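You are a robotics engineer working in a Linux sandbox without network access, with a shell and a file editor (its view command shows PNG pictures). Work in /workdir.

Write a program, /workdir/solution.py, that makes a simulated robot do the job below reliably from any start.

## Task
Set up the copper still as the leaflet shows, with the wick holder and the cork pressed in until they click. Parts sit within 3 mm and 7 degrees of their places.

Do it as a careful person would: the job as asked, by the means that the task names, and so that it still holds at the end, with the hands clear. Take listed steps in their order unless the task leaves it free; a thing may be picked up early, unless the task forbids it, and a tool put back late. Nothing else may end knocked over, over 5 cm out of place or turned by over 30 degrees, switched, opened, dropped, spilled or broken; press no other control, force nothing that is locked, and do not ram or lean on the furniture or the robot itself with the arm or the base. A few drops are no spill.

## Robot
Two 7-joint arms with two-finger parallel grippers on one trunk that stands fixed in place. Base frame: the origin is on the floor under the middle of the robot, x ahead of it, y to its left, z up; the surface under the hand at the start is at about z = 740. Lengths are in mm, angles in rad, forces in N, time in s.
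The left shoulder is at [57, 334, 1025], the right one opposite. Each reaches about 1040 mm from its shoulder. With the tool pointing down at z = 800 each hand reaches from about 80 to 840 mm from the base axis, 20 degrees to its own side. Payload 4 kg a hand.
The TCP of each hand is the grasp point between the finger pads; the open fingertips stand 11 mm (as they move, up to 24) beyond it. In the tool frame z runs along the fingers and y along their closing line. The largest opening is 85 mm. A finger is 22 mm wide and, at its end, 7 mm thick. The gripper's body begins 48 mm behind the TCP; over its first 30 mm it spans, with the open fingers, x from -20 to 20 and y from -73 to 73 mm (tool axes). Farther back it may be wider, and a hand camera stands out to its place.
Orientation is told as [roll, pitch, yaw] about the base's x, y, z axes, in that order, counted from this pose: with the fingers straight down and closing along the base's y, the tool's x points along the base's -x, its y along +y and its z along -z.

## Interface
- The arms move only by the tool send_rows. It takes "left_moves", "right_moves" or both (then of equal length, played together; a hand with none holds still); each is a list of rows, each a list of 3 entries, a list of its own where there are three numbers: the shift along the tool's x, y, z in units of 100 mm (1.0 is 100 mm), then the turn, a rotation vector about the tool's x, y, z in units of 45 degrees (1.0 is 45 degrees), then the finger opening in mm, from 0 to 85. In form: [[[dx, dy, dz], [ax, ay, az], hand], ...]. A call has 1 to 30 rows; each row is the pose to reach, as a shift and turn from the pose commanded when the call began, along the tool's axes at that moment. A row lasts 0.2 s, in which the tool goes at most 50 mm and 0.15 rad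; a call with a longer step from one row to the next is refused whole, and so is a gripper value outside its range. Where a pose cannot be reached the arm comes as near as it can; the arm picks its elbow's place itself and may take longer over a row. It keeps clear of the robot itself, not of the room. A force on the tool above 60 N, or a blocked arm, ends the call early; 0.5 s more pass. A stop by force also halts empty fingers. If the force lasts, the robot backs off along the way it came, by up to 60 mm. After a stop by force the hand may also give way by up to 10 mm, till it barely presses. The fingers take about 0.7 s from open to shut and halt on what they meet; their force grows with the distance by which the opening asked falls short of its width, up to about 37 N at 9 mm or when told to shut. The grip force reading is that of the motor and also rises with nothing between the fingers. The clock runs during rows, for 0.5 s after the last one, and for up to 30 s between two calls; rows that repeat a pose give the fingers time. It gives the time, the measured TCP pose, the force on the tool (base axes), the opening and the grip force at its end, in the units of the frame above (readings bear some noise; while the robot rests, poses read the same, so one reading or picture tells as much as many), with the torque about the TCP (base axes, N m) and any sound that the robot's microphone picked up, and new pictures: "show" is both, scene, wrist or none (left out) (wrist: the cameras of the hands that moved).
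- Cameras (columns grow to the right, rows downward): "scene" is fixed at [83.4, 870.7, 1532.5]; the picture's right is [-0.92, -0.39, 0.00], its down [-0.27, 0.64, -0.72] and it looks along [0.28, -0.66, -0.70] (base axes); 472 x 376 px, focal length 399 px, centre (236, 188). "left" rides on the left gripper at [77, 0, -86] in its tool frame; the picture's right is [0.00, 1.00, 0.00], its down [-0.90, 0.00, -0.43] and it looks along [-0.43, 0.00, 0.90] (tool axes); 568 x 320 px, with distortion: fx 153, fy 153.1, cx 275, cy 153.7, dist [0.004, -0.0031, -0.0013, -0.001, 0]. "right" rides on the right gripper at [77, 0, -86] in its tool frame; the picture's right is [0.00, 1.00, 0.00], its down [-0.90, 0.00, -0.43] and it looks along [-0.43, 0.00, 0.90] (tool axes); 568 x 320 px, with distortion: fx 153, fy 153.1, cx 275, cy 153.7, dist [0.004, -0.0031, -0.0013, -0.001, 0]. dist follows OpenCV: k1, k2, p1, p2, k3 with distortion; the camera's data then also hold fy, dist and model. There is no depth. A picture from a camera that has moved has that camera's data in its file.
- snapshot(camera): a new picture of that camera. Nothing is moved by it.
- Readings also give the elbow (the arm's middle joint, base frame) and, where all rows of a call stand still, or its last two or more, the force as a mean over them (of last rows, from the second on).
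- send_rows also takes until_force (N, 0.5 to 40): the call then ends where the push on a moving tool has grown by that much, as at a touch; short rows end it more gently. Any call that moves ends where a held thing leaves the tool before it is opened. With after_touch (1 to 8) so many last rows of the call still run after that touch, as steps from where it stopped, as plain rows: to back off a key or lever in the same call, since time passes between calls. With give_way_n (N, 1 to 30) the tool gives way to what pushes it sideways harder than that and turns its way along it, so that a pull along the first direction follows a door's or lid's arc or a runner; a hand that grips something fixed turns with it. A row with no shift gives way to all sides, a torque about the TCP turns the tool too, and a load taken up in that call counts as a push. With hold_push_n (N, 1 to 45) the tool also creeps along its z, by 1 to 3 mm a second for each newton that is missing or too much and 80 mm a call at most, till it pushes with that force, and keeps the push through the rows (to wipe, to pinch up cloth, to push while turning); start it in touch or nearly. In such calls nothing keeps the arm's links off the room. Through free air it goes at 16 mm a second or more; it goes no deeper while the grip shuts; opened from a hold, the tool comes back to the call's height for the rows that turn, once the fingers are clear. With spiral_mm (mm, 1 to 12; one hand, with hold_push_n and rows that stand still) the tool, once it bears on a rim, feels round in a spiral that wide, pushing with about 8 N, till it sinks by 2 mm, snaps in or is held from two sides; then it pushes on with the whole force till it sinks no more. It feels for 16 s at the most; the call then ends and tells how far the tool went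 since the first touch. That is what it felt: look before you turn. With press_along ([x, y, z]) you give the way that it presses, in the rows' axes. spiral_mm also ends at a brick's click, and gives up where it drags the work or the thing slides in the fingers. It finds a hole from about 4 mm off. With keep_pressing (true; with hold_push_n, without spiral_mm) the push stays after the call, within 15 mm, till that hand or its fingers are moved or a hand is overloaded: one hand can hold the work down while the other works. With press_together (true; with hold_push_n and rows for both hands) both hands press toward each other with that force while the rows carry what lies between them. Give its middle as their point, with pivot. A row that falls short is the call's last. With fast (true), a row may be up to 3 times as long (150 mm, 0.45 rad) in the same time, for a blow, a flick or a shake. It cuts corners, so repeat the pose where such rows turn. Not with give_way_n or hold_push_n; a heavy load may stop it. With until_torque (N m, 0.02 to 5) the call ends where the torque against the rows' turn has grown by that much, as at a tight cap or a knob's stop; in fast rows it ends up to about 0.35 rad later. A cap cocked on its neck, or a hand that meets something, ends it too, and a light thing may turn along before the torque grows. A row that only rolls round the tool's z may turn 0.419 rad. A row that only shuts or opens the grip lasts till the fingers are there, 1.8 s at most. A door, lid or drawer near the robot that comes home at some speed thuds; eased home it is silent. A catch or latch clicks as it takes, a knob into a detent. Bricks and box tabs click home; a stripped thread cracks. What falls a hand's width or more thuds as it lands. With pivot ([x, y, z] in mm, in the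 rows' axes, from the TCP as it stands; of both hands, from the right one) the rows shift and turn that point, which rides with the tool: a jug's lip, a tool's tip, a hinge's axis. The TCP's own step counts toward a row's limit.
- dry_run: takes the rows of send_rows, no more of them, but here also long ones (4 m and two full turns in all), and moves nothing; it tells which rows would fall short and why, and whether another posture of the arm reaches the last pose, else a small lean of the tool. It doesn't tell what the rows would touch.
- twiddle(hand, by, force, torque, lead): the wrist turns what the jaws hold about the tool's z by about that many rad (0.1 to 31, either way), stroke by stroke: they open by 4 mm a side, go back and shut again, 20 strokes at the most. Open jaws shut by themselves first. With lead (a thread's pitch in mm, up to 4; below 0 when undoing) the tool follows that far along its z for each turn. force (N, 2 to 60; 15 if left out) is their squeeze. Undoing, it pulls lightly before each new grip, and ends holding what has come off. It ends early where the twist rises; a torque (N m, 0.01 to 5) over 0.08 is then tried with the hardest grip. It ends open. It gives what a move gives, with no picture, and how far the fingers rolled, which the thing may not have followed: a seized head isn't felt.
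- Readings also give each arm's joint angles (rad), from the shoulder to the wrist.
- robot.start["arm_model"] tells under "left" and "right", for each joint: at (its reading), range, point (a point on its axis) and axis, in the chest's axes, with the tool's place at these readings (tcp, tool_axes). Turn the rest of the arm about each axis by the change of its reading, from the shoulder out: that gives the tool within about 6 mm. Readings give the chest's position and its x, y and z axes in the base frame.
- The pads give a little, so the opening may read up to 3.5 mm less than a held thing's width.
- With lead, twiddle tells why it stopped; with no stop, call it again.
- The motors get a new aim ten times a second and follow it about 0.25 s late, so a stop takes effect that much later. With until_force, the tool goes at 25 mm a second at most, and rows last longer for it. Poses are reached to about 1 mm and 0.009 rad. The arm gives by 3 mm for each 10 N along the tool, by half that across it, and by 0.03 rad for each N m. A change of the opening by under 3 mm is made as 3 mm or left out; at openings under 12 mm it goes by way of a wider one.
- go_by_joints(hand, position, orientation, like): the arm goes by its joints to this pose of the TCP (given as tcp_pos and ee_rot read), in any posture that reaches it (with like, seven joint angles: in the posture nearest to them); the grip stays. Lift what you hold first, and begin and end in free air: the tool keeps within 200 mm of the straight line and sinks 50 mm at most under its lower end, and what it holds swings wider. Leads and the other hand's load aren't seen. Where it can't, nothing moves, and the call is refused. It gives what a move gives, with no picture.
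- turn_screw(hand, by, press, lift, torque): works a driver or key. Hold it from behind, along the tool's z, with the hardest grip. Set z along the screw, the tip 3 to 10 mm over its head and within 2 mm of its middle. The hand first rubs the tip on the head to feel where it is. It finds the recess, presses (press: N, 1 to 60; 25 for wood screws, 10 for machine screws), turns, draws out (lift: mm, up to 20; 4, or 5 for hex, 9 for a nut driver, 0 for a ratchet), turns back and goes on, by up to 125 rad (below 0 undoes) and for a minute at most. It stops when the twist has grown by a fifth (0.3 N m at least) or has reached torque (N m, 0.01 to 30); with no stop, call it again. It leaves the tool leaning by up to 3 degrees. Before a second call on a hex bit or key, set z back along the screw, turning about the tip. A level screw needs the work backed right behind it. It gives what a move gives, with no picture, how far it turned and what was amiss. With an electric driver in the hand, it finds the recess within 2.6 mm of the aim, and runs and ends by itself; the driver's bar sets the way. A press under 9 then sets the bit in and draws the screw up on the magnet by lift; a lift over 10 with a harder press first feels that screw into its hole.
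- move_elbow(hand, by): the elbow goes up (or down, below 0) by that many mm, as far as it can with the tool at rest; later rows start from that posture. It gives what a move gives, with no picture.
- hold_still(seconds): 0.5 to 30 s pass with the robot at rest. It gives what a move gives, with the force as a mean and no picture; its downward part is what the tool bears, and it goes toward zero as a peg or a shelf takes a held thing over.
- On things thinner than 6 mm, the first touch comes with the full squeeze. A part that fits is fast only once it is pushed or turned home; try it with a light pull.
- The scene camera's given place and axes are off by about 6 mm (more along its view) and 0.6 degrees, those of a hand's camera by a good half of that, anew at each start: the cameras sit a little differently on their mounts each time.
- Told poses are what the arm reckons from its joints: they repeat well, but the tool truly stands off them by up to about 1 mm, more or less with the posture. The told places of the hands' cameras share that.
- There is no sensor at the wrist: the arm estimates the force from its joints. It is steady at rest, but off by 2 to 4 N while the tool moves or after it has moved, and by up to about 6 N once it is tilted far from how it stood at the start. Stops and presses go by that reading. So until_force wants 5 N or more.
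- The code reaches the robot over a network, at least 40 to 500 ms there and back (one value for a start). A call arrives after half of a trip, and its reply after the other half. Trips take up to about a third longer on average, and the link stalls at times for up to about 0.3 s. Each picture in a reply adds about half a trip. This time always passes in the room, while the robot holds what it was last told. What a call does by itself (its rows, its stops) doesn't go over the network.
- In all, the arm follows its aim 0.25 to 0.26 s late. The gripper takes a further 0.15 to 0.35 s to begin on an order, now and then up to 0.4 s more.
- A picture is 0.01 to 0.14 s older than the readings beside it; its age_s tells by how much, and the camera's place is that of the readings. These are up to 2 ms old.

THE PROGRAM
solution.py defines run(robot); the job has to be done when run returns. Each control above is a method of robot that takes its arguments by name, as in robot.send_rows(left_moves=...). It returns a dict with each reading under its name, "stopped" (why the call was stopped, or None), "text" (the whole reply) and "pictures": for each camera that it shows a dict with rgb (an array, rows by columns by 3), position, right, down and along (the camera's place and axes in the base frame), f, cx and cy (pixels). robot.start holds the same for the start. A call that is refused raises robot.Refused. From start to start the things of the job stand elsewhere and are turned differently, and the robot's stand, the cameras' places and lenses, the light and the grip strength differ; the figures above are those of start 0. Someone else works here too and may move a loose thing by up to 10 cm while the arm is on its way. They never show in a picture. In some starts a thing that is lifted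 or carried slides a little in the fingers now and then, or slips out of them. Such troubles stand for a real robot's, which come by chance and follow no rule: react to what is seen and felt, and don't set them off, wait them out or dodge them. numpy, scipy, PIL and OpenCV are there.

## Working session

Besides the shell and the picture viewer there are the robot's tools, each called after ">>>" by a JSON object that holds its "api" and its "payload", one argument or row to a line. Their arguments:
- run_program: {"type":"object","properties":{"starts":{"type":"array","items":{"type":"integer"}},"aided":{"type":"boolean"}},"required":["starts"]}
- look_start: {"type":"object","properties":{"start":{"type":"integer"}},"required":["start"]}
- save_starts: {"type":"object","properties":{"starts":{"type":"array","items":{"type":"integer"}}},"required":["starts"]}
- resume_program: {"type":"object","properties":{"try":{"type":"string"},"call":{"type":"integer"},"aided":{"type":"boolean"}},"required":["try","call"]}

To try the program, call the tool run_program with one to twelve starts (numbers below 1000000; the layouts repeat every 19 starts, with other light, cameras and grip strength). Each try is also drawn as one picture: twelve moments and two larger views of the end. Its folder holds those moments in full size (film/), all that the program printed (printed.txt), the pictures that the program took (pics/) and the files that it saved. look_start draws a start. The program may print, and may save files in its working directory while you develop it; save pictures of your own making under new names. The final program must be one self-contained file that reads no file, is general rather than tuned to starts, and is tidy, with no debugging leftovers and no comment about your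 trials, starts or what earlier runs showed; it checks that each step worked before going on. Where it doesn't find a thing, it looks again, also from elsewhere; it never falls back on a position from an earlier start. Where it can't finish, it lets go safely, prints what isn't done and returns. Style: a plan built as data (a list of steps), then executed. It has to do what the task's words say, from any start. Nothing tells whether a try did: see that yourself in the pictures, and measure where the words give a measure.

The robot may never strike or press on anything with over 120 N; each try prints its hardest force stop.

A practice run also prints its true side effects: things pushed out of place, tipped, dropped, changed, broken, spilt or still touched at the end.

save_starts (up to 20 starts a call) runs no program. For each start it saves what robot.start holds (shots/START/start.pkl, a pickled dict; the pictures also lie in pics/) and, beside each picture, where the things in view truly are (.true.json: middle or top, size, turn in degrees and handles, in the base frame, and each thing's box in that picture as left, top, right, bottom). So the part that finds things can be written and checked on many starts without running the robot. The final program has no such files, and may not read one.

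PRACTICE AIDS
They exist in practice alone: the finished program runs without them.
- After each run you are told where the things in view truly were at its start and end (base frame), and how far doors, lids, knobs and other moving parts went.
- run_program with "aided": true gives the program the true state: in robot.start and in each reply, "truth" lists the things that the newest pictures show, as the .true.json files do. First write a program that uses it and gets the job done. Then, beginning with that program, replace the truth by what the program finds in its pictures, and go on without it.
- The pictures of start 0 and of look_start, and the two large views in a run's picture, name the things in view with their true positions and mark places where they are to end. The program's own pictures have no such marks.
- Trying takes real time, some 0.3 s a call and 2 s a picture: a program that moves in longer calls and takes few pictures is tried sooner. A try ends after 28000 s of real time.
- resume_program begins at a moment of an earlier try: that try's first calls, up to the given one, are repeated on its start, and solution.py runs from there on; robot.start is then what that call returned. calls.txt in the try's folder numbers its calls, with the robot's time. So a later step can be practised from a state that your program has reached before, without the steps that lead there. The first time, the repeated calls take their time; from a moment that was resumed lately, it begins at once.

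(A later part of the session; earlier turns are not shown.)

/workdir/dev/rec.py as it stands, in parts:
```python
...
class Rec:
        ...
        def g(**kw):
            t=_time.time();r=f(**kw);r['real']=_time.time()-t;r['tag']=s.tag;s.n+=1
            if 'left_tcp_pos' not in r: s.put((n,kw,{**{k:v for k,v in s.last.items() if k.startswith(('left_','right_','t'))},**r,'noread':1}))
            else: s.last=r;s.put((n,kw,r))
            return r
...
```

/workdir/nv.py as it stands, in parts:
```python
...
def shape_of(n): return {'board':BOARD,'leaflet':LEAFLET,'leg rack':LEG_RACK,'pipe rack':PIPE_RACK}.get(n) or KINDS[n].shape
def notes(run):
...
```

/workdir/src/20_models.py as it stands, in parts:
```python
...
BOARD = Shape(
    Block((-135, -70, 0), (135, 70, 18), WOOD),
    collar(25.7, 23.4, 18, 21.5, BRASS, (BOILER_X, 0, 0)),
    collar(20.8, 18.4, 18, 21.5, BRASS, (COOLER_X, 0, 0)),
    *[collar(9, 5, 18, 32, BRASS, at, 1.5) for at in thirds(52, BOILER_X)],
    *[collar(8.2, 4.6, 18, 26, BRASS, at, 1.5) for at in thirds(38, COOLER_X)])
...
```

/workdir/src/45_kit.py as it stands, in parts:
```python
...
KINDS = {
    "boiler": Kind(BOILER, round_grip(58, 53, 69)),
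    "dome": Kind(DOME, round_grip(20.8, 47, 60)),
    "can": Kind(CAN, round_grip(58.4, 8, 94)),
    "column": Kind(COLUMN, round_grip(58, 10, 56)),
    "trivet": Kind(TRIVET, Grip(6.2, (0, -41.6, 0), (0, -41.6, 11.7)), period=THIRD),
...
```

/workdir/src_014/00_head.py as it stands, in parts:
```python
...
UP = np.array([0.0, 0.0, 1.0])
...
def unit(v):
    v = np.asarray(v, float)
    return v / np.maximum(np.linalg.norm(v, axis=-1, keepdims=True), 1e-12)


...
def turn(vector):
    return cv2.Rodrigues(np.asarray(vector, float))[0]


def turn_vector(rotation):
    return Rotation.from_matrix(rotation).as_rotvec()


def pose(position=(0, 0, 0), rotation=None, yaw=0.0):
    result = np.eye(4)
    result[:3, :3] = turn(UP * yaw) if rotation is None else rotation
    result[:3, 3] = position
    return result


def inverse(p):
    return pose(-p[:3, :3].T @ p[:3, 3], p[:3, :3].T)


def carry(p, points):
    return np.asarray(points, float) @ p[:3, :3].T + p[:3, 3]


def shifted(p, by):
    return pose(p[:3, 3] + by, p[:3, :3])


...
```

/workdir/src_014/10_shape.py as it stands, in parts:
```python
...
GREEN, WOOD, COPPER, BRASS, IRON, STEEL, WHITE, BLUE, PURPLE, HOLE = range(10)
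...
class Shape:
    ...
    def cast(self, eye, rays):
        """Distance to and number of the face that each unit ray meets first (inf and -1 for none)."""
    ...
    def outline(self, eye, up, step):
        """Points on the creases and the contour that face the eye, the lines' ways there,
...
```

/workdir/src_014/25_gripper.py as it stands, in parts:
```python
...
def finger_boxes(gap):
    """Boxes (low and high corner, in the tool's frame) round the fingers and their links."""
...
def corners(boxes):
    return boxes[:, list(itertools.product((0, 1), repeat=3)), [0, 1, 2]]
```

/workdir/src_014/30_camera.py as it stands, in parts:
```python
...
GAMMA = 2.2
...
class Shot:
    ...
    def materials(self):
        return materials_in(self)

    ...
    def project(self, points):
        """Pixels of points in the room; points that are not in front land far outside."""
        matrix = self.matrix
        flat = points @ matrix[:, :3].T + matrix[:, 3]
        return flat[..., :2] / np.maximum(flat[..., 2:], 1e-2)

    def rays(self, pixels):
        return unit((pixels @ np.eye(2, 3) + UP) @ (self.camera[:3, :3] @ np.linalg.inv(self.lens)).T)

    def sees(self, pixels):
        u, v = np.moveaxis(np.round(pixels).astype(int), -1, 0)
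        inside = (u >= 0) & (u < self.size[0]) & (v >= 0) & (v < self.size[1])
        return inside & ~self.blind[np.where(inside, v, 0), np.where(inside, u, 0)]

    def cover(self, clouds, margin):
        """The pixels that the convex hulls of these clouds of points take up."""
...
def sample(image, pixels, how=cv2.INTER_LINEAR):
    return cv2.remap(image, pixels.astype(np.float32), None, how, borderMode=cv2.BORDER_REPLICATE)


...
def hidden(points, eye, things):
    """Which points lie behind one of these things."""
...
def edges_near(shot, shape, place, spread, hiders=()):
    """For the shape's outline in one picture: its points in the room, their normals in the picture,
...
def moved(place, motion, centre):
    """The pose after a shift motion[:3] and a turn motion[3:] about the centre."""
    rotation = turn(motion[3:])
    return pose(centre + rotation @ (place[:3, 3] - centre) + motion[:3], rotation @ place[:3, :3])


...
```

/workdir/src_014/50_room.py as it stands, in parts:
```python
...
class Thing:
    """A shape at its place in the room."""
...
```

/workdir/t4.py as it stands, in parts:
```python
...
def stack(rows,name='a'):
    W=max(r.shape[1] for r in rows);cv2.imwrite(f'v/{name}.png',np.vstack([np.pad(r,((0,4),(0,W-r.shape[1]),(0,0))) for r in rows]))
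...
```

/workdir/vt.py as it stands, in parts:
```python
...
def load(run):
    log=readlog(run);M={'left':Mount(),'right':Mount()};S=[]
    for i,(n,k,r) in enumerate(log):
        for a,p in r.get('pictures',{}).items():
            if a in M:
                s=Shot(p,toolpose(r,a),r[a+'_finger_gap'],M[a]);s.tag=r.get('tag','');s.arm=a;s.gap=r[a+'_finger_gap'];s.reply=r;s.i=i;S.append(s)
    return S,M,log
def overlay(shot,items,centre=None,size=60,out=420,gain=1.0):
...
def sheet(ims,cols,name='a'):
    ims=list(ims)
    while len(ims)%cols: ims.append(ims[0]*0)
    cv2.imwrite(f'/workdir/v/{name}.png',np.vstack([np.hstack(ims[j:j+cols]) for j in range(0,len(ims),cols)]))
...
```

View /workdir/v/a.png

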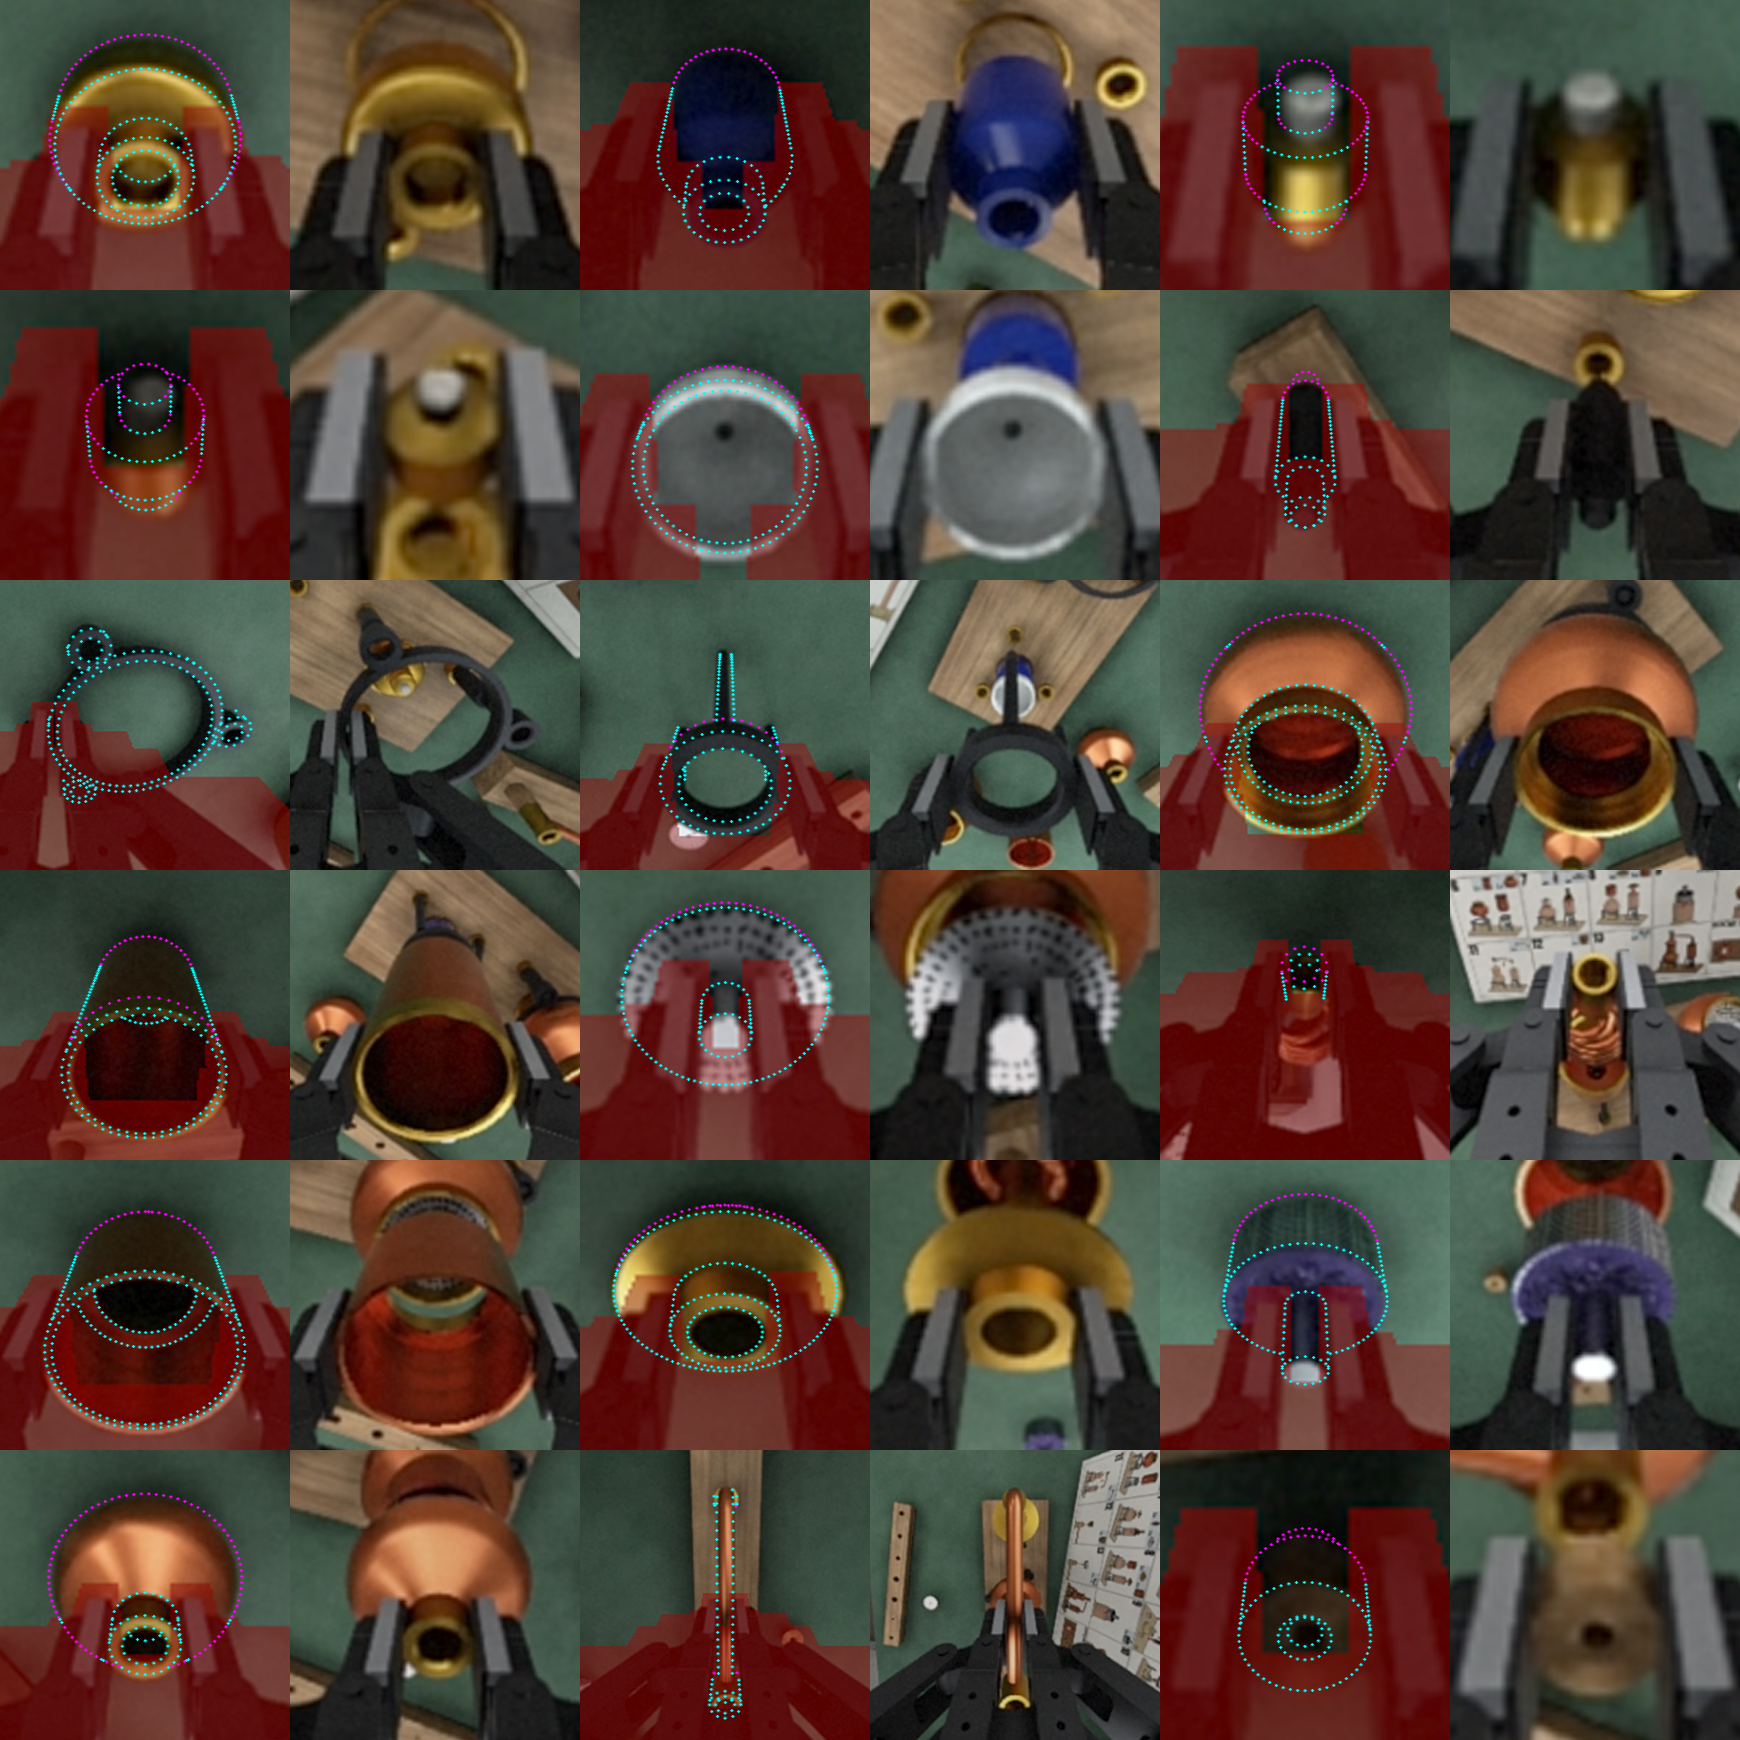

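```bash
cd /workdir && cat > t36.py <<'E'
from nv import *
def tight(s,gap):
    b=finger_boxes(gap);b[:5,0,1]=np.maximum(b[:5,0,1],gap/2);b[5:,1,1]=np.minimum(b[5:,1,1],-gap/2)
    s.blind=s.cover(carry(s.tool,corners(np.vstack([b,[[(-38,-43,-150),(24,43,-64)]]]))),0)
def width(name,hold): 
    return min((g for g in KINDS[name].grips),key=lambda g:abs(abs(hold[1,2])-(not g.leans))+np.linalg.norm(carry(hold,np.mean([g.start,g.end],0))-(0,0,10))/100).width
if __name__=='__main__':
  D=pickle.load(open('holds.pkl','rb'));ims=[]
  for run,name,ref,hold,pivot,L in D:
    if run==sys.argv[1] and name.split()[0] not in('second','third'):
        sh=KINDS[name].shape
        for s,it in ((L[0][2],1),):
            p=s.tool@hold;sz=np.clip(2.6*sh.reach*153/np.linalg.norm(s.eye-carry(p,sh.middle)),50,330)
            s.rgb=s.rgb.copy();tight(s,width(name,hold))
            if it: s.rgb[s.blind]=s.rgb[s.blind]*.8+(30,0,0)
            ims.append(overlay(s,[(sh,p)]*it,carry(p,sh.middle),sz,350))
  sheet(ims[:20],5)
E
python3 t36.py 014_start5
```

```text
(no output)
```

View /workdir/v/a.png

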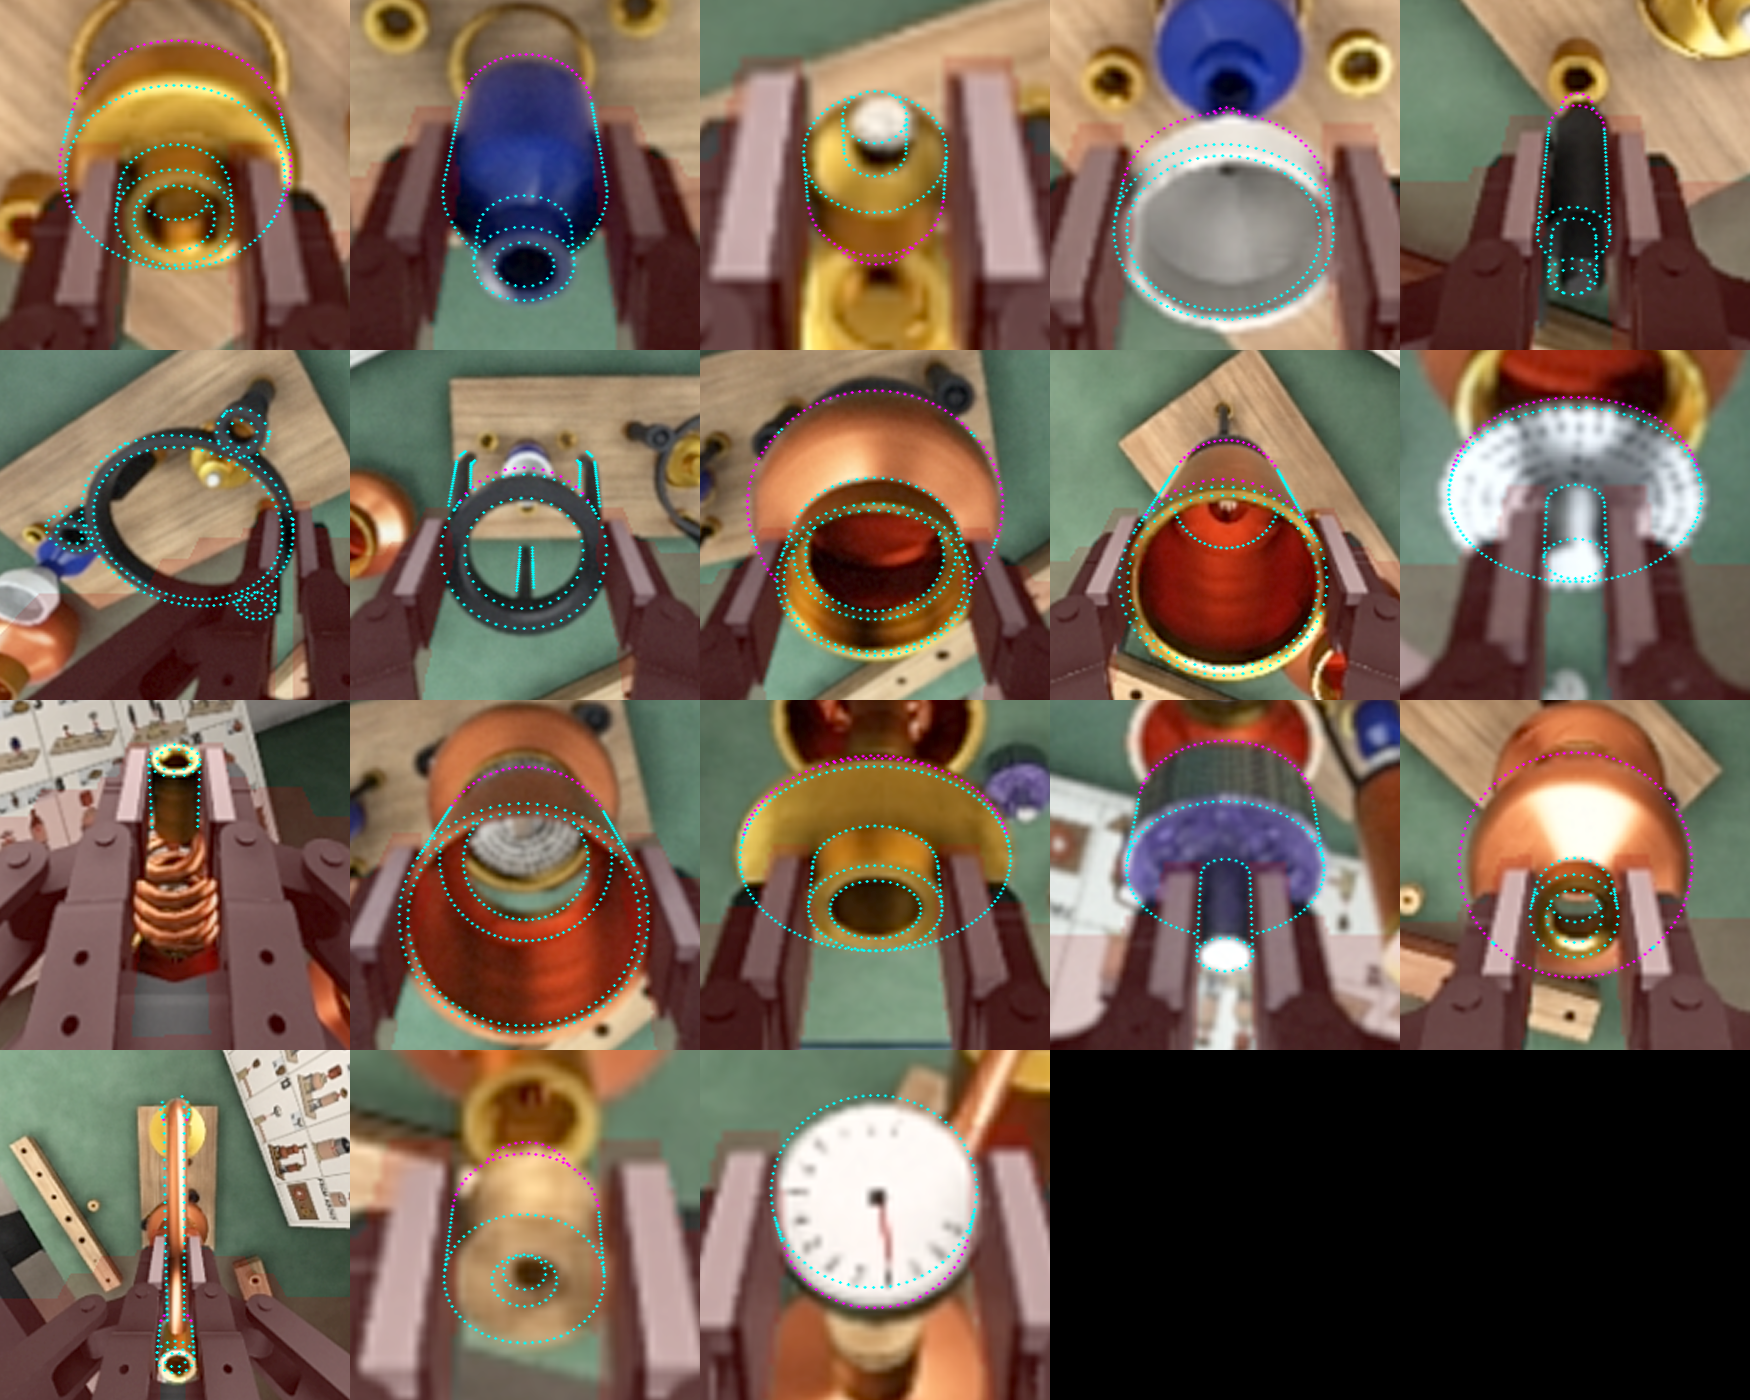

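```bash
cd /workdir && cat > t34.py <<'E'
from t36 import *
LV,AR=.5,.7
def grain(shot):
    light=shot.light
    gx,gy=[cv2.Sobel(light,cv2.CV_32F,*d,scale=1/8) for d in ((1,0),(0,1))]
    xx,yy,xy=(gx*gx).sum(2),(gy*gy).sum(2),(gx*gy).sum(2)
    grey=np.maximum(light.mean(2),.004);level=LV*GAMMA*grey*(0.1+0.024*grey**(-1/GAMMA))
    around=cv2.GaussianBlur(xx+yy,(0,0),1.5)
    return np.dstack([xx-yy,2*xy])/(0.5*(xx+yy)+around*AR+level**2)[...,None]*~shot.blind[...,None]
def scores(shot,shape,places,hiders):
    out=[];G=grain(shot)
    cloud=np.vstack([carry(p,shape.points[::9]) for p in places[::3]]);flat=shot.project(cloud);low,high=np.clip([flat.min(0)-2,flat.max(0)+2],0,shot.size)
    step=max(np.sqrt(np.prod(high-low+1))/45,1)
    grid=np.stack(np.meshgrid(*[np.arange(a,b,step) for a,b in zip(low,high)]),-1).reshape(-1,2);grid=grid[shot.sees(grid)];rays=shot.rays(grid)
    M=shot.materials[tuple(np.round(grid).astype(int).T[::-1])]/255
    for p in places:
        eye=carry(inverse(p),shot.eye)
        P,W,plain=shape.outline(eye,p[2,:3],max(1.5*np.linalg.norm(eye-shape.middle)/153,shape.reach/40));P,W=carry(p,P),W@p[:3,:3].T
        k=~hidden(P,shot.eye,hiders)&shot.sees(shot.project(P));P,W,plain=P[k],W[k],plain[k]
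        if len(P):
            px=shot.project(P);t=unit(shot.project(P+.1*W)-px);dbl=np.c_[t[:,1]**2-t[:,0]**2,-2*t[:,0]*t[:,1]]
            e=(sample(G,px[None])[0]*dbl).sum(1);w=np.maximum(plain,.5)*(.1+abs(t[:,0]));e,w=e@w,w.sum()
        else: e=w=0
        d,f=shape.cast(eye,rays@p[:3,:3]);k=f>=0;k[k]=~hidden(shot.eye+rays[k]*d[k,None],shot.eye,hiders)
        m=shape.materials[f[k]]
        out.append((e,w,M[k,m].sum(),M[k,GREEN].sum(),k.sum()))
    return np.array(out)
if __name__=='__main__':
    D=pickle.load(open('holds.pkl','rb'));out=[];t0=time.time()
    for run,name,ref,hold,pivot,L in D:
        shape=KINDS[name].shape;far=np.linalg.norm(shape.points-pivot,axis=1).max();TH=np.arange(-12,13)*min(.06,2/far);S=np.arange(-12,13.)
        for n,tag,s,oth in [(0,'ref',ref,{})]+L:
            tight(s,width(name,hold))
            place=s.tool@hold;c=carry(place,pivot);g0=s.tool[:3,:3]@-ref.tool[2,:3]
            hiders=[Thing(k,shape_of(k),p) for k,p in oth.items() if k!=name and np.linalg.norm(p[:3,3]-place[:3,3])<120 and k not in('leaflet','board') and tag in('rim','after')]
            places=[shifted(place,g0*x) for x in S]+[moved(place,np.r_[0,0,0,s.tool[:3,1]*th],c) for th in TH]+([shifted(place,-UP*x) for x in S] if g0[2]>-.95 else [])
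            out.append(dict(run=run,name=name,n=n,tag=tag,R=scores(s,shape,places,hiders).reshape(-1,25,5),TH=TH,far=far))
            s.__dict__.pop('light',0);s.__dict__.pop('materials',0)
    print(time.time()-t0,len(out));pickle.dump(out,open('vol.pkl','wb'))
E
python3 t34.py; cat > t35.py <<'E'
import pickle,numpy as np,collections,sys
np.set_printoptions(precision=2,suppress=True,linewidth=200)
V=pickle.load(open('vol.pkl','rb'));lam,mu,e0,c0=map(float,sys.argv[1].split(','));R=collections.defaultdict(list);X=np.arange(-12,13.)
for v in V:
    if v['tag'] not in sys.argv[2].split(','): continue
    e,w,m,g,k=np.moveaxis(v['R'],-1,0)
    S=(e-e0*w)/(w[0,12]+3)+(lam*(m-c0*k)-mu*g)/(k[0,12]+10)
    near=S[:,10:15].max();near0=S[0,10:15].max();far=np.where(abs(X)>=4,S,-9);far[1]=np.where(abs(v['TH'])*np.minimum(v['far'],40)>4.5,S[1],-9)
    if len(sys.argv)>3: far[[0]+[2]*(len(far)>2)]=-9
    else: far[1]=-9
    a,i=np.unravel_index(far.argmax(),far.shape)
    R[v['name'].split()[-1]].append((round(float(far.max()-near0),2),v['run'][2]+':'+v['run'][9:],v['n'],'spg'[a]+str(int(X[i] if a!=1 else np.degrees(v['TH'][i])))))
for k,l in R.items():
    l.sort(reverse=True);print(k,len(l),'med %.2f'%(np.median([x[0] for x in l])),*['%.2f %s/%d %s |'%x for x in l[:4]])
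E
python3 t35.py 0,0,0,0 above,own; echo; python3 t35.py 1,2,.1,.15 above,own
```

```text
106.53492546081543 477
lamp 17 med -0.14 -0.02 3:9/105 s4 | -0.03 3:9/108 s4 | -0.06 3:9/97 s-4 | -0.06 3:21/104 s-4 |
flask 9 med -0.29 -0.02 3:14/107 s-4 | -0.08 4:1016/91 s-4 | -0.19 4:14/113 s-4 | -0.23 4:18/118 s-4 |
holder 14 med -0.10 -0.04 4:14/135 s-4 | -0.04 3:20/143 g4 | -0.04 3:14/126 s5 | -0.05 4:14/153 s6 |
funnel 9 med -0.21 0.02 3:20/172 s-4 | -0.06 4:5/172 s-4 | -0.13 4:1016/118 s-4 | -0.13 3:5/157 s-4 |
leg 23 med -0.15 0.04 3:5/176 s-8 | 0.03 4:5/193 s-8 | 0.02 3:5/214 s-10 | -0.01 4:5/214 s-9 |
trivet 10 med -0.06 0.05 4:18/278 s4 | 0.03 3:5/246 s6 | -0.04 4:5/259 s12 | -0.04 3:18/255 s10 |
tripod 12 med -0.25 0.10 4:5/284 s-4 | -0.15 3:20/283 s9 | -0.16 4:18/299 s-4 | -0.16 4:14/296 s10 |
boiler 9 med -0.18 0.20 4:1073/142 s8 | 0.13 4:1073/155 s10 | -0.15 3:20/307 s-4 | -0.17 4:18/324 s-4 |
can 9 med -0.18 0.02 3:5/325 s-5 | -0.07 4:5/332 s-4 | -0.16 4:14/344 s-4 | -0.17 3:20/328 s-5 |
sieve 8 med -0.10 0.08 3:5/349 s8 | 0.04 4:18/373 s8 | -0.05 4:14/365 s-4 | -0.08 3:20/349 s-9 |
coil 8 med -0.13 0.10 4:18/396 s-4 | -0.02 4:14/386 g5 | -0.08 3:5/370 s-4 | -0.13 4:1054/219 s-5 |
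column 9 med -0.22 -0.09 4:5/405 s-4 | -0.19 3:5/401 s4 | -0.21 4:14/407 s-4 | -0.21 3:5/395 s4 |
cork 5 med -0.17 -0.11 4:1016/188 s-9 | -0.16 4:1016/174 s12 | -0.17 4:14/521 s-10 | -0.21 4:18/533 s-9 |
basket 5 med -0.11 0.26 4:1035/154 s8 | 0.25 4:1035/141 s8 | -0.11 4:5/459 s4 | -0.13 4:18/461 s4 |
dome 5 med -0.11 -0.06 4:5/485 s4 | -0.09 4:14/477 s-6 | -0.11 4:18/486 s-6 | -0.22 4:1035/181 s-4 |
lid 5 med -0.33 -0.28 4:18/438 s-4 | -0.28 4:1054/91 s-4 | -0.33 4:5/434 s4 | -0.34 4:1054/104 s-4 |
thermometer 5 med -0.10 0.08 4:14/549 s-4 | -0.07 4:1054/120 g-10 | -0.10 4:5/559 g5 | -0.17 4:18/561 s-4 |
pipe 5 med 0.05 0.17 4:5/510 s-6 | 0.05 4:14/501 s-4 | 0.05 4:1054/150 s-4 | 0.01 4:1054/164 s10 |

lamp 17 med -0.17 -0.06 3:21/104 s-4 | -0.06 3:21/101 s-4 | -0.07 3:9/97 s-4 | -0.08 3:9/105 s4 |
flask 9 med -0.36 -0.03 3:14/107 s-4 | -0.10 4:1016/91 s-4 | -0.22 4:14/113 s-4 | -0.25 4:18/118 s-4 |
holder 14 med -0.13 0.00 4:14/153 s6 | -0.04 4:14/135 s-4 | -0.05 3:20/143 g4 | -0.05 3:14/143 s5 |
funnel 9 med -0.20 0.03 3:20/172 s-4 | -0.10 4:5/172 s-4 | -0.13 4:1016/118 s-4 | -0.18 3:5/157 s-4 |
leg 23 med -0.20 -0.01 3:5/214 s-10 | -0.03 4:5/193 s-8 | -0.07 4:5/235 s-8 | -0.07 3:5/195 s4 |
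trivet 10 med -0.15 -0.01 3:5/246 s-4 | -0.06 4:18/278 s4 | -0.13 3:20/262 s-4 | -0.14 4:1035/207 s4 |
tripod 12 med -0.33 0.09 4:5/284 s-4 | -0.19 4:18/299 s-4 | -0.20 3:20/283 s-4 | -0.24 4:14/296 s-4 |
boiler 9 med -0.17 0.19 4:1073/142 g5 | 0.17 4:1073/155 s9 | -0.15 3:20/307 s-4 | -0.17 4:18/324 s-4 |
can 9 med -0.21 0.02 3:5/325 s-5 | -0.09 4:5/332 s-4 | -0.19 3:14/315 s-4 | -0.20 4:14/344 s-4 |
sieve 8 med -0.10 0.05 3:5/349 s-4 | 0.02 4:18/373 s8 | -0.03 4:14/365 s-4 | -0.10 4:1035/102 s-5 |
coil 8 med -0.16 0.08 4:18/396 s-4 | -0.03 4:14/386 g5 | -0.08 3:5/370 s-4 | -0.16 4:1054/204 g4 |
column 9 med -0.25 -0.07 4:5/405 s-4 | -0.20 4:14/407 s-4 | -0.24 3:5/398 s-4 | -0.24 3:5/395 s-4 |
cork 5 med -0.33 -0.13 4:1016/188 s-9 | -0.17 4:1016/174 s12 | -0.33 4:18/533 s9 | -0.42 4:5/530 s-4 |
basket 5 med -0.12 0.36 4:1035/154 s8 | 0.29 4:1035/141 s8 | -0.12 4:18/461 s4 | -0.13 4:5/459 s4 |
dome 5 med -0.14 -0.07 4:5/485 s4 | -0.13 4:14/477 s-4 | -0.14 4:18/486 s-6 | -0.29 4:1035/181 s-4 |
lid 5 med -0.36 -0.29 4:1054/91 s-4 | -0.30 4:18/438 s-4 | -0.36 4:1054/104 s-4 | -0.40 4:5/434 s4 |
thermometer 5 med -0.08 0.09 4:1054/120 g-10 | 0.08 4:14/549 s-4 | -0.08 4:5/559 g4 | -0.18 4:18/561 s-4 |
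pipe 5 med 0.05 0.16 4:5/510 s-6 | 0.07 4:14/501 s-4 | 0.05 4:1054/150 s-4 | -0.03 4:1054/164 s9 |
```

```bash
cd /workdir && cat > t37.py <<'E'
from vt import *
import collections
V=pickle.load(open('vol.pkl','rb'));D=pickle.load(open('holds.pkl','rb'));arms=[ref.arm for _,_,ref,_,_,L in D for _ in range(1+len(L))];R=collections.defaultdict(list)
for v,a in zip(V,arms):
    e,w,m,g,k=np.moveaxis(v['R'],-1,0);S=((e-.1*w)/(w[0,12]+3)+((m-.15*k)-2*g)/(k[0,12]+10))[0]
    i=7+S[7:18].argmax();x=i-12+np.clip(.5*(S[i+1]-S[i-1])/(2*S[i]-S[i-1]-S[i+1]),-.5,.5)
    if v['tag']=='ref': R[v['run'],a].append(v['name'].split()[-1][:4]+' %.1f'%x);done=0
    elif not done: R[v['run'],a][-1]+='/%.1f'%x;done=1
for k,l in R.items():
    if k[0][2]=='4' or k[0].endswith(('t5','20')): print(k[0][2:],k[1][0],', '.join(l))
E
python3 t37.py; grep -h calibrate runs/014_start{5,14,18}/notes.txt
```

```text
3_start20 l lamp -1.2/-1.6, flas -1.8/-2.3, hold -2.0/-3.9, funn -2.9/-2.9, triv -2.1/-1.9, boil -1.2/-0.9, siev -3.1/0.3, coil -1.5/-1.4, coil 0.4/1.1
3_start20 r hold -2.3/-0.0, leg -1.8/-1.5, leg -0.9/-0.8, leg -1.4/-1.9, trip -0.7/-1.1, can -2.0/-2.0
3_start5 r lamp -1.9/-0.3, flas -1.9/-1.9, hold -2.6/-0.4, funn -2.6/-2.1, leg -1.3/0.1, leg -1.5/-0.1, leg -1.0/0.4, trip -1.6/-1.0, can -2.1/-2.2, coil -0.9/-3.0
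3_start5 l triv -2.0/1.4, boil -1.8/0.7, siev -2.6/-5.5, colu 0.1/-0.7
4_start1016 r flas -1.0/-2.4, funn -1.0/-2.4, can -1.0/-2.1, cork -0.6/-2.1
4_start1035 l siev -1.8/-0.3, colu -0.8/-1.8, bask -3.1/5.5, dome -0.9/-0.8, triv -2.2/0.9
4_start1054 r lid -1.4/-2.0, pipe 1.5/-3.6, trip -1.1/-0.0, coil -0.9/-0.5
4_start1054 l ther -2.1/-2.9
4_start1073 l lamp -1.6/-1.4, leg -1.0/-2.0, boil -1.6/4.5, hold -2.0/-1.0
4_start14 r lamp -1.3/-1.9, flas -1.8/-2.4, hold -1.8/0.2, leg -0.6/-0.7, leg -0.9/-0.9, can 0.1/-0.9, siev -3.7/-2.2, coil -0.9/-2.1, colu -0.4/-1.1, lid -0.8/0.1, dome -1.3/-0.2, pipe -2.7/-3.3, cork -0.9/-1.2, ther -3.3/-4.0
4_start14 l hold -2.3/-2.6, funn -2.2/-1.4, leg -0.9/-1.2, triv -2.8/-1.6, trip -2.1/-1.8, boil -1.0/-1.2, bask -2.1/1.4
4_start18 r lamp -1.0/0.2, hold -2.0/0.8, leg -1.2/-1.0, leg -1.0/-1.6, leg -0.8/-0.5, can -1.0/-0.5, siev 1.3/3.0, coil -2.2/-3.4, colu -1.8/-0.9, lid -1.5/-1.4, dome -1.2/-0.8, pipe -1.1/-1.9
4_start18 l flas -1.8/-2.3, hold -1.9/-1.0, funn -1.4/-1.6, triv 2.2/-0.8, trip -1.7/-1.6, boil -1.6/-1.0, bask -0.3/2.1, cork -1.0/0.3, ther -3.7/-1.4
4_start5 r lamp -1.3/0.8, hold -2.7/0.1, funn -2.2/-2.1, leg -1.1/-1.8, leg -0.9/0.7, leg -1.1/0.1, can -1.8/-2.0, coil -4.1/0.8, lid -0.6/0.7, dome -1.5/1.7, pipe -3.2/-5.5, cork -0.9/-0.6, ther -2.2/-2.0
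4_start5 l flas -1.9/-1.0, triv -2.2/1.1, trip -1.4/-3.4, boil -1.9/-0.6, siev -0.9/-1.5, colu -1.6/-2.7, bask -2.3/1.7
24 calibrate [np.float64(0.8), np.float64(0.5)] [603.8 -43.5] [ 1.2 -2.1 -4.1] [-0.6  0.1  0.2]
57 calibrate [np.float64(0.74), np.float64(0.44)] [602.6 -41.8] [ 1.1 -3.0 -3.1] [-0.1  0.4  0.1]
24 calibrate [np.float64(0.78), np.float64(0.47)] [588.9 -30.4] [ 1.1  3.3 -6.2] [-0.1  0.5  0.1]
57 calibrate [np.float64(0.77), np.float64(0.48)] [589.7 -29.1] [ 0.7 -1.8 -0.6] [-0.3 -0.1 -0.2]
26 calibrate [np.float64(0.81), np.float64(0.49)] [517.8 -48.8] [ 1.2  2.7 -5.4] [-0.4 -0.5  0.1]
59 calibrate [np.float64(0.78), np.float64(0.48)] [518.0 -51.5] [-1.6  0.8 -6.0] [-0.4 -0.1  0.3]
```

```bash
cd /workdir && cat > t38.py <<'E'
from nv import *
from scipy.optimize import least_squares
for run in sys.argv[1:]:
  N,log=notes(run);kw=[k for n,k,p in N if k['what']=='STEP'][0];st=kw['state'];S,M,_=load(run)
  nst=[n for n,k,p in N if k['what']=='STEP'][1]
  for arm in M:
    M[arm].fix=st['fix'][arm];B=st['things']['board'];hid=[Thing(k,shape_of(k),p) for k,p in st['things'].items() if k not in('board','leaflet')]
    sh=[s for s in S if s.arm==arm and s.i<nst+8 and s.sees(s.project(carry(B,BOARD.points[::20]))).mean()>.5 and s.gap>80];K0=sh[0].lens.copy();F0=M[arm].fix.copy()
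    for free in (0,1,2):
      x=np.zeros(12)
      def setx(x):
        M[arm].fix=F0@pose(x[:3],turn(x[3:6]*.01))
        for s in sh: s.lens=K0+np.array([[x[9]*(free>0),0,x[10]*(free>1)],[0,x[9]*(free>0),x[11]*(free>1)],[0,0,0]])
        return B@pose((x[6],x[7],0),yaw=x[8]*.01)
      for it in range(3):
        b=setx(x);obs=[]
        for s in sh:
            P,n,m,t,pl=edges_near(s,BOARD,b,1,hid);obs.append((carry(inverse(b),P),n,s.project(P)+n*m[:,None],t*pl))
        def res(x):
            b=setx(x);return np.r_[np.concatenate([((s.project(carry(b,P))-q)*n).sum(1)*w for s,(P,n,q,w) in zip(sh,obs)]),x*.01]
        r=least_squares(res,x,loss='cauchy',f_scale=.3);x=r.x
      setx(x);print(run,arm,len(sh),'cost %.1f'%r.cost,M[arm].fix[:3,3],np.degrees(turn_vector(M[arm].fix[:3,:3])),x[9:],sorted(int(np.linalg.norm(s.eye-B[:3,3])) for s in sh)[::3] if not free else '')
E
python3 t38.py 014_start5 014_start14 014_start18
```

```text
014_start5 left 11 cost 234.5 [ 0.78 -2.83 -2.95] [ 0.    0.53 -0.23] [0. 0. 0.] [224, 227, 305, 548]
014_start5 left 11 cost 233.6 [ 0.78 -2.83 -3.01] [ 0.    0.53 -0.23] [0.04 0.   0.  ] 
014_start5 left 11 cost 231.7 [ 0.25 -3.15 -1.94] [ 0.23  0.48 -0.18] [-0.56 -0.55 -0.86] 
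014_start5 right 13 cost 299.1 [ 0.97 -1.5  -4.01] [-0.4   0.2   0.24] [0. 0. 0.] [178, 230, 274, 362, 502]
014_start5 right 13 cost 300.3 [ 0.99 -1.48 -3.65] [-0.39  0.19  0.25] [-0.28  0.    0.  ] 
014_start5 right 13 cost 299.0 [ 0.76 -1.59 -3.58] [-0.34  0.16  0.25] [-0.29 -0.29 -0.23] 
014_start14 left 11 cost 245.8 [ 0.85 -1.49 -0.49] [-0.15 -0.06 -0.25] [0. 0. 0.] [223, 226, 285, 489]
014_start14 left 11 cost 244.2 [ 0.94 -1.48  0.24] [-0.14 -0.09 -0.23] [-0.58  0.    0.  ] 
014_start14 left 11 cost 239.8 [ 0.44 -1.73  1.01] [ 0.05 -0.21 -0.2 ] [-0.96 -0.71 -0.69] 
014_start14 right 13 cost 307.8 [ 0.91  4.21 -6.07] [0.13 0.49 0.21] [0. 0. 0.] [183, 232, 284, 375, 634]
014_start14 right 13 cost 308.4 [ 1.02  4.22 -5.77] [0.14 0.47 0.21] [-0.23  0.    0.  ] 
014_start14 right 13 cost 309.2 [ 0.94  3.91 -5.12] [0.3  0.39 0.17] [-0.51 -0.33 -0.65] 
014_start18 left 11 cost 228.5 [-1.69  1.12 -5.93] [-0.29 -0.02  0.21] [0. 0. 0.] [228, 232, 313, 472]
014_start18 left 11 cost 229.2 [-1.69  1.12 -5.87] [-0.28 -0.02  0.21] [-0.03  0.    0.  ] 
014_start18 left 11 cost 225.3 [-2.03  0.83 -4.92] [-0.08 -0.11  0.23] [-0.49 -0.5  -0.73] 
014_start18 right 13 cost 329.1 [ 1.55  3.44 -5.44] [-0.2  -0.52 -0.01] [0. 0. 0.] [182, 232, 270, 387, 495]
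014_start18 right 13 cost 334.1 [ 1.59  3.43 -5.15] [-0.21 -0.54 -0.01] [-0.25  0.    0.  ] 
014_start18 right 13 cost 323.4 [ 1.3   3.14 -4.3 ] [ 0.08 -0.41 -0.04] [-0.61  0.17 -0.98] 
```

```bash
cd /workdir && cat > t38.py <<'E'
from nv import *
from scipy.optimize import least_squares
for run in sys.argv[1:]:
  N,log=notes(run);kw=[k for n,k,p in N if k['what']=='STEP'][0];st=kw['state'];S,M,_=load(run)
  nst=[n for n,k,p in N if k['what']=='STEP'][1]
  for arm in M:
    M[arm].fix=st['fix'][arm];B=st['things']['board'];hid=[Thing(k,shape_of(k),p) for k,p in st['things'].items() if k not in('board','leaflet')]
    sh=[s for s in S if s.arm==arm and s.i<nst+8 and s.sees(s.project(carry(B,BOARD.points[::20]))).mean()>.5 and s.gap>80];K0=sh[0].lens.copy();F0=M[arm].fix.copy()
    for s in sh: s.lens=K0-[[0,0,.5],[0,0,.5],[0,0,0]]
    for free in (1,2):
      x=np.zeros(14)
      def setx(x):
        M[arm].fix=F0@pose(x[:3],turn(x[3:6]*.01))
        return B@pose((x[6],x[7],x[13]*(free>1)),yaw=x[8]*.01)
      def mod(P,x):
        P=P.copy();e=(abs(P[:,0])>134.9);f=abs(P[:,1])>69.9;P[e,0]+=np.sign(P[e,0])*x[9];P[f,1]+=np.sign(P[f,1])*x[10];P[e|f,2]+=x[11]*(free>1);return P
      for it in range(3):
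        b=setx(x);obs=[]
        for s in sh:
            P,n,m,t,pl=edges_near(s,BOARD,b,1,hid);obs.append((carry(inverse(b),P),n,s.project(P)+n*m[:,None],t*pl))
        def res(x):
            b=setx(x);return np.r_[np.concatenate([((s.project(carry(b,mod(P,x)))-q)*n).sum(1)*w for s,(P,n,q,w) in zip(sh,obs)]),x*.01]
        r=least_squares(res,x,loss='cauchy',f_scale=.3);x=r.x
      setx(x);print(run,arm,len(sh),'cost %.1f'%r.cost,M[arm].fix[:3,3],np.degrees(turn_vector(M[arm].fix[:3,:3])),x[9:])
E
python3 t38.py 014_start5 014_start14 014_start18; grep -h calibrate runs/01[34]*/notes.txt | sed 's/.*\] \[\(.*\)\] \[.*/\1/' | awk '{x+=$1;y+=$2;z+=$3;zz+=$3*$3;n++} END {print x/n,y/n,z/n,sqrt(zz/n-z*z/n/n),n}'
```

```text
014_start5 left 11 cost 197.7 [ 0.28 -3.77 -1.64] [ 0.03  0.5  -0.18] [-0.88 -0.61  0.    0.    0.  ]
014_start5 left 11 cost 185.5 [ 0.34 -3.59 -1.7 ] [ 0.07  0.49 -0.18] [-0.65 -0.49 -0.98  0.    0.6 ]
014_start5 right 13 cost 245.4 [ 0.76 -2.13 -2.43] [-0.3   0.09  0.21] [-0.87 -0.75  0.    0.    0.  ]
014_start5 right 13 cost 248.3 [ 0.85 -2.11 -2.41] [-0.29  0.07  0.2 ] [-0.73 -0.67 -0.53 -0.    0.22]
014_start14 left 11 cost 190.3 [ 0.16 -2.39  1.02] [-0.11 -0.05 -0.21] [-0.99 -0.75  0.    0.    0.  ]
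014_start14 left 11 cost 177.8 [ 0.28 -2.32  1.05] [-0.08 -0.08 -0.23] [-0.71 -0.62 -0.9   0.    0.41]
014_start14 right 13 cost 235.3 [ 0.66  3.54 -4.2 ] [0.24 0.41 0.23] [-1.  -0.9  0.   0.   0. ]
014_start14 right 13 cost 219.8 [ 0.68  4.18 -5.07] [0.29 0.4  0.24] [-0.91 -0.78 -0.56  0.    1.25]
014_start18 left 11 cost 173.1 [-2.15  0.34 -4.37] [-0.22 -0.08  0.25] [-0.98 -0.74  0.    0.    0.  ]
014_start18 left 11 cost 161.9 [-2.12  0.4  -4.46] [-0.2  -0.09  0.24] [-0.7  -0.63 -0.88  0.    0.48]
014_start18 right 13 cost 249.0 [ 0.35  2.45 -3.82] [-0.19 -0.37 -0.05] [-0.87 -0.74  0.    0.    0.  ]
014_start18 right 13 cost 322.2 [ 0.3   2.7  -3.93] [-0.16 -0.35 -0.1 ] [-0.6  -0.69  0.66  0.   -0.65]
0.376923 -0.188462 -2.23462 3.37296 26
```

```bash
cd /workdir && python3 t35.py 1,2,.1,.15 above,own p; echo; python3 t35.py 1,2,.1,.15 rim,after | cut -c1-130
```

```text
lamp 17 med -0.09 0.07 3:21/94 p-13 | 0.06 3:21/86 p-10 | 0.05 3:9/105 p10 | 0.02 3:9/108 p10 |
flask 9 med -0.27 -0.11 3:14/107 p10 | -0.16 4:1016/91 p-17 | -0.18 4:18/118 p41 | -0.23 4:14/113 p10 |
holder 14 med -0.14 0.00 3:20/125 p34 | -0.02 4:14/135 p-30 | -0.03 4:18/141 p20 | -0.05 3:20/143 p20 |
funnel 9 med -0.15 -0.03 4:14/186 p-13 | -0.07 3:20/172 p-13 | -0.08 4:5/172 p-27 | -0.10 3:5/157 p-10 |
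leg 23 med -0.14 0.08 3:5/176 p32 | 0.06 4:1073/129 p32 | 0.00 4:5/193 p34 | -0.03 3:5/214 p29 |
trivet 10 med -0.08 0.13 3:5/246 p-8 | 0.05 4:18/278 p-6 | -0.07 4:5/259 p-6 | -0.07 3:5/238 p-6 |
tripod 12 med -0.28 -0.11 3:20/283 p-7 | -0.16 4:18/299 p-7 | -0.17 4:14/296 p-7 | -0.17 3:14/270 p-7 |
boiler 9 med -0.16 0.53 4:1073/155 p18 | 0.53 4:1073/142 p18 | -0.13 3:5/303 p-7 | -0.15 4:18/324 p-7 |
can 9 med -0.41 -0.20 4:5/332 p8 | -0.22 3:5/325 p-16 | -0.30 4:14/344 p-6 | -0.30 3:20/328 p6 |
sieve 8 med -0.04 0.07 4:18/373 p20 | 0.00 4:1035/102 p17 | 0.00 3:5/349 p-10 | -0.01 4:1035/88 p-10 |
coil 8 med -0.13 0.11 3:20/384 p-10 | -0.03 4:5/380 p-6 | -0.05 3:5/370 p6 | -0.11 4:18/396 p8 |
column 9 med -0.18 -0.12 3:5/401 p6 | -0.15 3:5/404 p6 | -0.15 3:5/398 p6 | -0.17 3:5/395 p6 |
cork 5 med -0.28 -0.06 4:1016/174 p-30 | -0.17 4:18/533 p20 | -0.28 4:1016/188 p-41 | -0.32 4:5/530 p20 |
basket 5 med -0.12 0.07 4:1035/141 p7 | -0.11 4:1035/154 p-7 | -0.12 4:5/459 p7 | -0.16 4:18/461 p7 |
dome 5 med -0.07 -0.02 4:18/486 p13 | -0.02 4:14/477 p9 | -0.07 4:5/485 p7 | -0.19 4:1035/181 p-7 |
lid 5 med -0.29 -0.27 4:5/434 p10 | -0.27 4:1054/91 p-20 | -0.29 4:18/438 p13 | -0.29 4:14/427 p10 |
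thermometer 5 med -0.03 0.15 4:18/561 p10 | 0.05 4:14/549 p13 | -0.03 4:5/559 p30 | -0.06 4:1054/120 p13 |
pipe 5 med -0.07 0.12 4:5/510 p-7 | 0.03 4:14/501 p-7 | -0.07 4:1054/164 p-8 | -0.15 4:1054/150 p-7 |

holder 18 med -0.06 -0.00 3:20/148 s6 | -0.01 4:14/156 s6 | -0.03 3:18/153 g-8 | -0.04 4:14/160 s6 |
tripod 14 med -0.20 0.41 3:20/288 s-5 | 0.00 4:5/287 s-4 | -0.03 4:5/289 s-4 | -0.05 4:14/303 s-4 |
flask 5 med -0.31 -0.21 4:5/119 s-4 | -0.24 4:14/116 s-4 | -0.31 4:18/121 s-4 | -0.37 3:18/114 s-9 |
leg 17 med -0.19 0.16 3:20/198 s-4 | -0.04 4:5/217 s4 | -0.05 4:5/238 s-9 | -0.07 3:5/217 s4 |
sieve 5 med -0.10 0.05 4:18/376 s-7 | -0.05 3:20/352 s-4 | -0.10 3:20/354 s-12 | -0.18 4:14/368 s-12 |
lamp 11 med -0.19 -0.11 3:21/99 s-4 | -0.13 3:21/97 s-4 | -0.15 3:21/91 s-4 | -0.17 3:21/89 s-4 |
trivet 9 med 0.06 0.27 4:18/281 s-11 | 0.07 4:5/264 s-4 | 0.07 4:5/262 s-4 | 0.07 3:5/243 s-7 |
can 5 med 0.03 0.05 3:5/330 s-6 | 0.05 3:5/328 s-5 | 0.03 4:5/335 s-5 | -0.25 4:14/347 s-4 |
coil 5 med -0.11 0.09 4:14/389 g4 | -0.00 4:18/399 s-4 | -0.11 3:5/373 s-4 | -0.19 3:5/375 s-12 |
funnel 3 med -0.23 -0.09 4:5/175 s-4 | -0.23 4:14/189 s4 | -0.31 4:18/192 s-4 |
boiler 3 med -0.17 -0.16 4:5/310 s-4 | -0.17 4:18/327 s-4 | -0.25 4:14/324 s-4 |
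column 5 med -0.22 -0.16 4:18/421 s-4 | -0.17 4:5/412 s-4 | -0.22 4:5/408 s-4 | -0.23 4:5/410 s-4 |
lid 3 med -0.43 -0.34 4:14/430 s4 | -0.43 4:5/437 s10 | -0.51 4:18/441 s8 |
basket 3 med -0.15 -0.02 4:18/465 s4 | -0.15 4:5/463 s-12 | -0.35 4:14/455 s7 |
dome 3 med -0.18 -0.06 4:5/488 s4 | -0.18 4:18/489 s-6 | -0.20 4:14/480 s-4 |
pipe 3 med 0.06 0.23 4:5/513 s-5 | 0.06 4:14/504 s-4 | 0.03 4:18/511 s4 |
cork 6 med -0.32 0.05 4:5/535 s-4 | -0.31 4:5/533 s11 | -0.31 4:14/526 s10 | -0.33 4:18/538 s12 |
thermometer 3 med -0.09 0.05 4:14/552 s-4 | -0.09 4:5/562 g4 | -0.16 4:18/564 s-4 |
```

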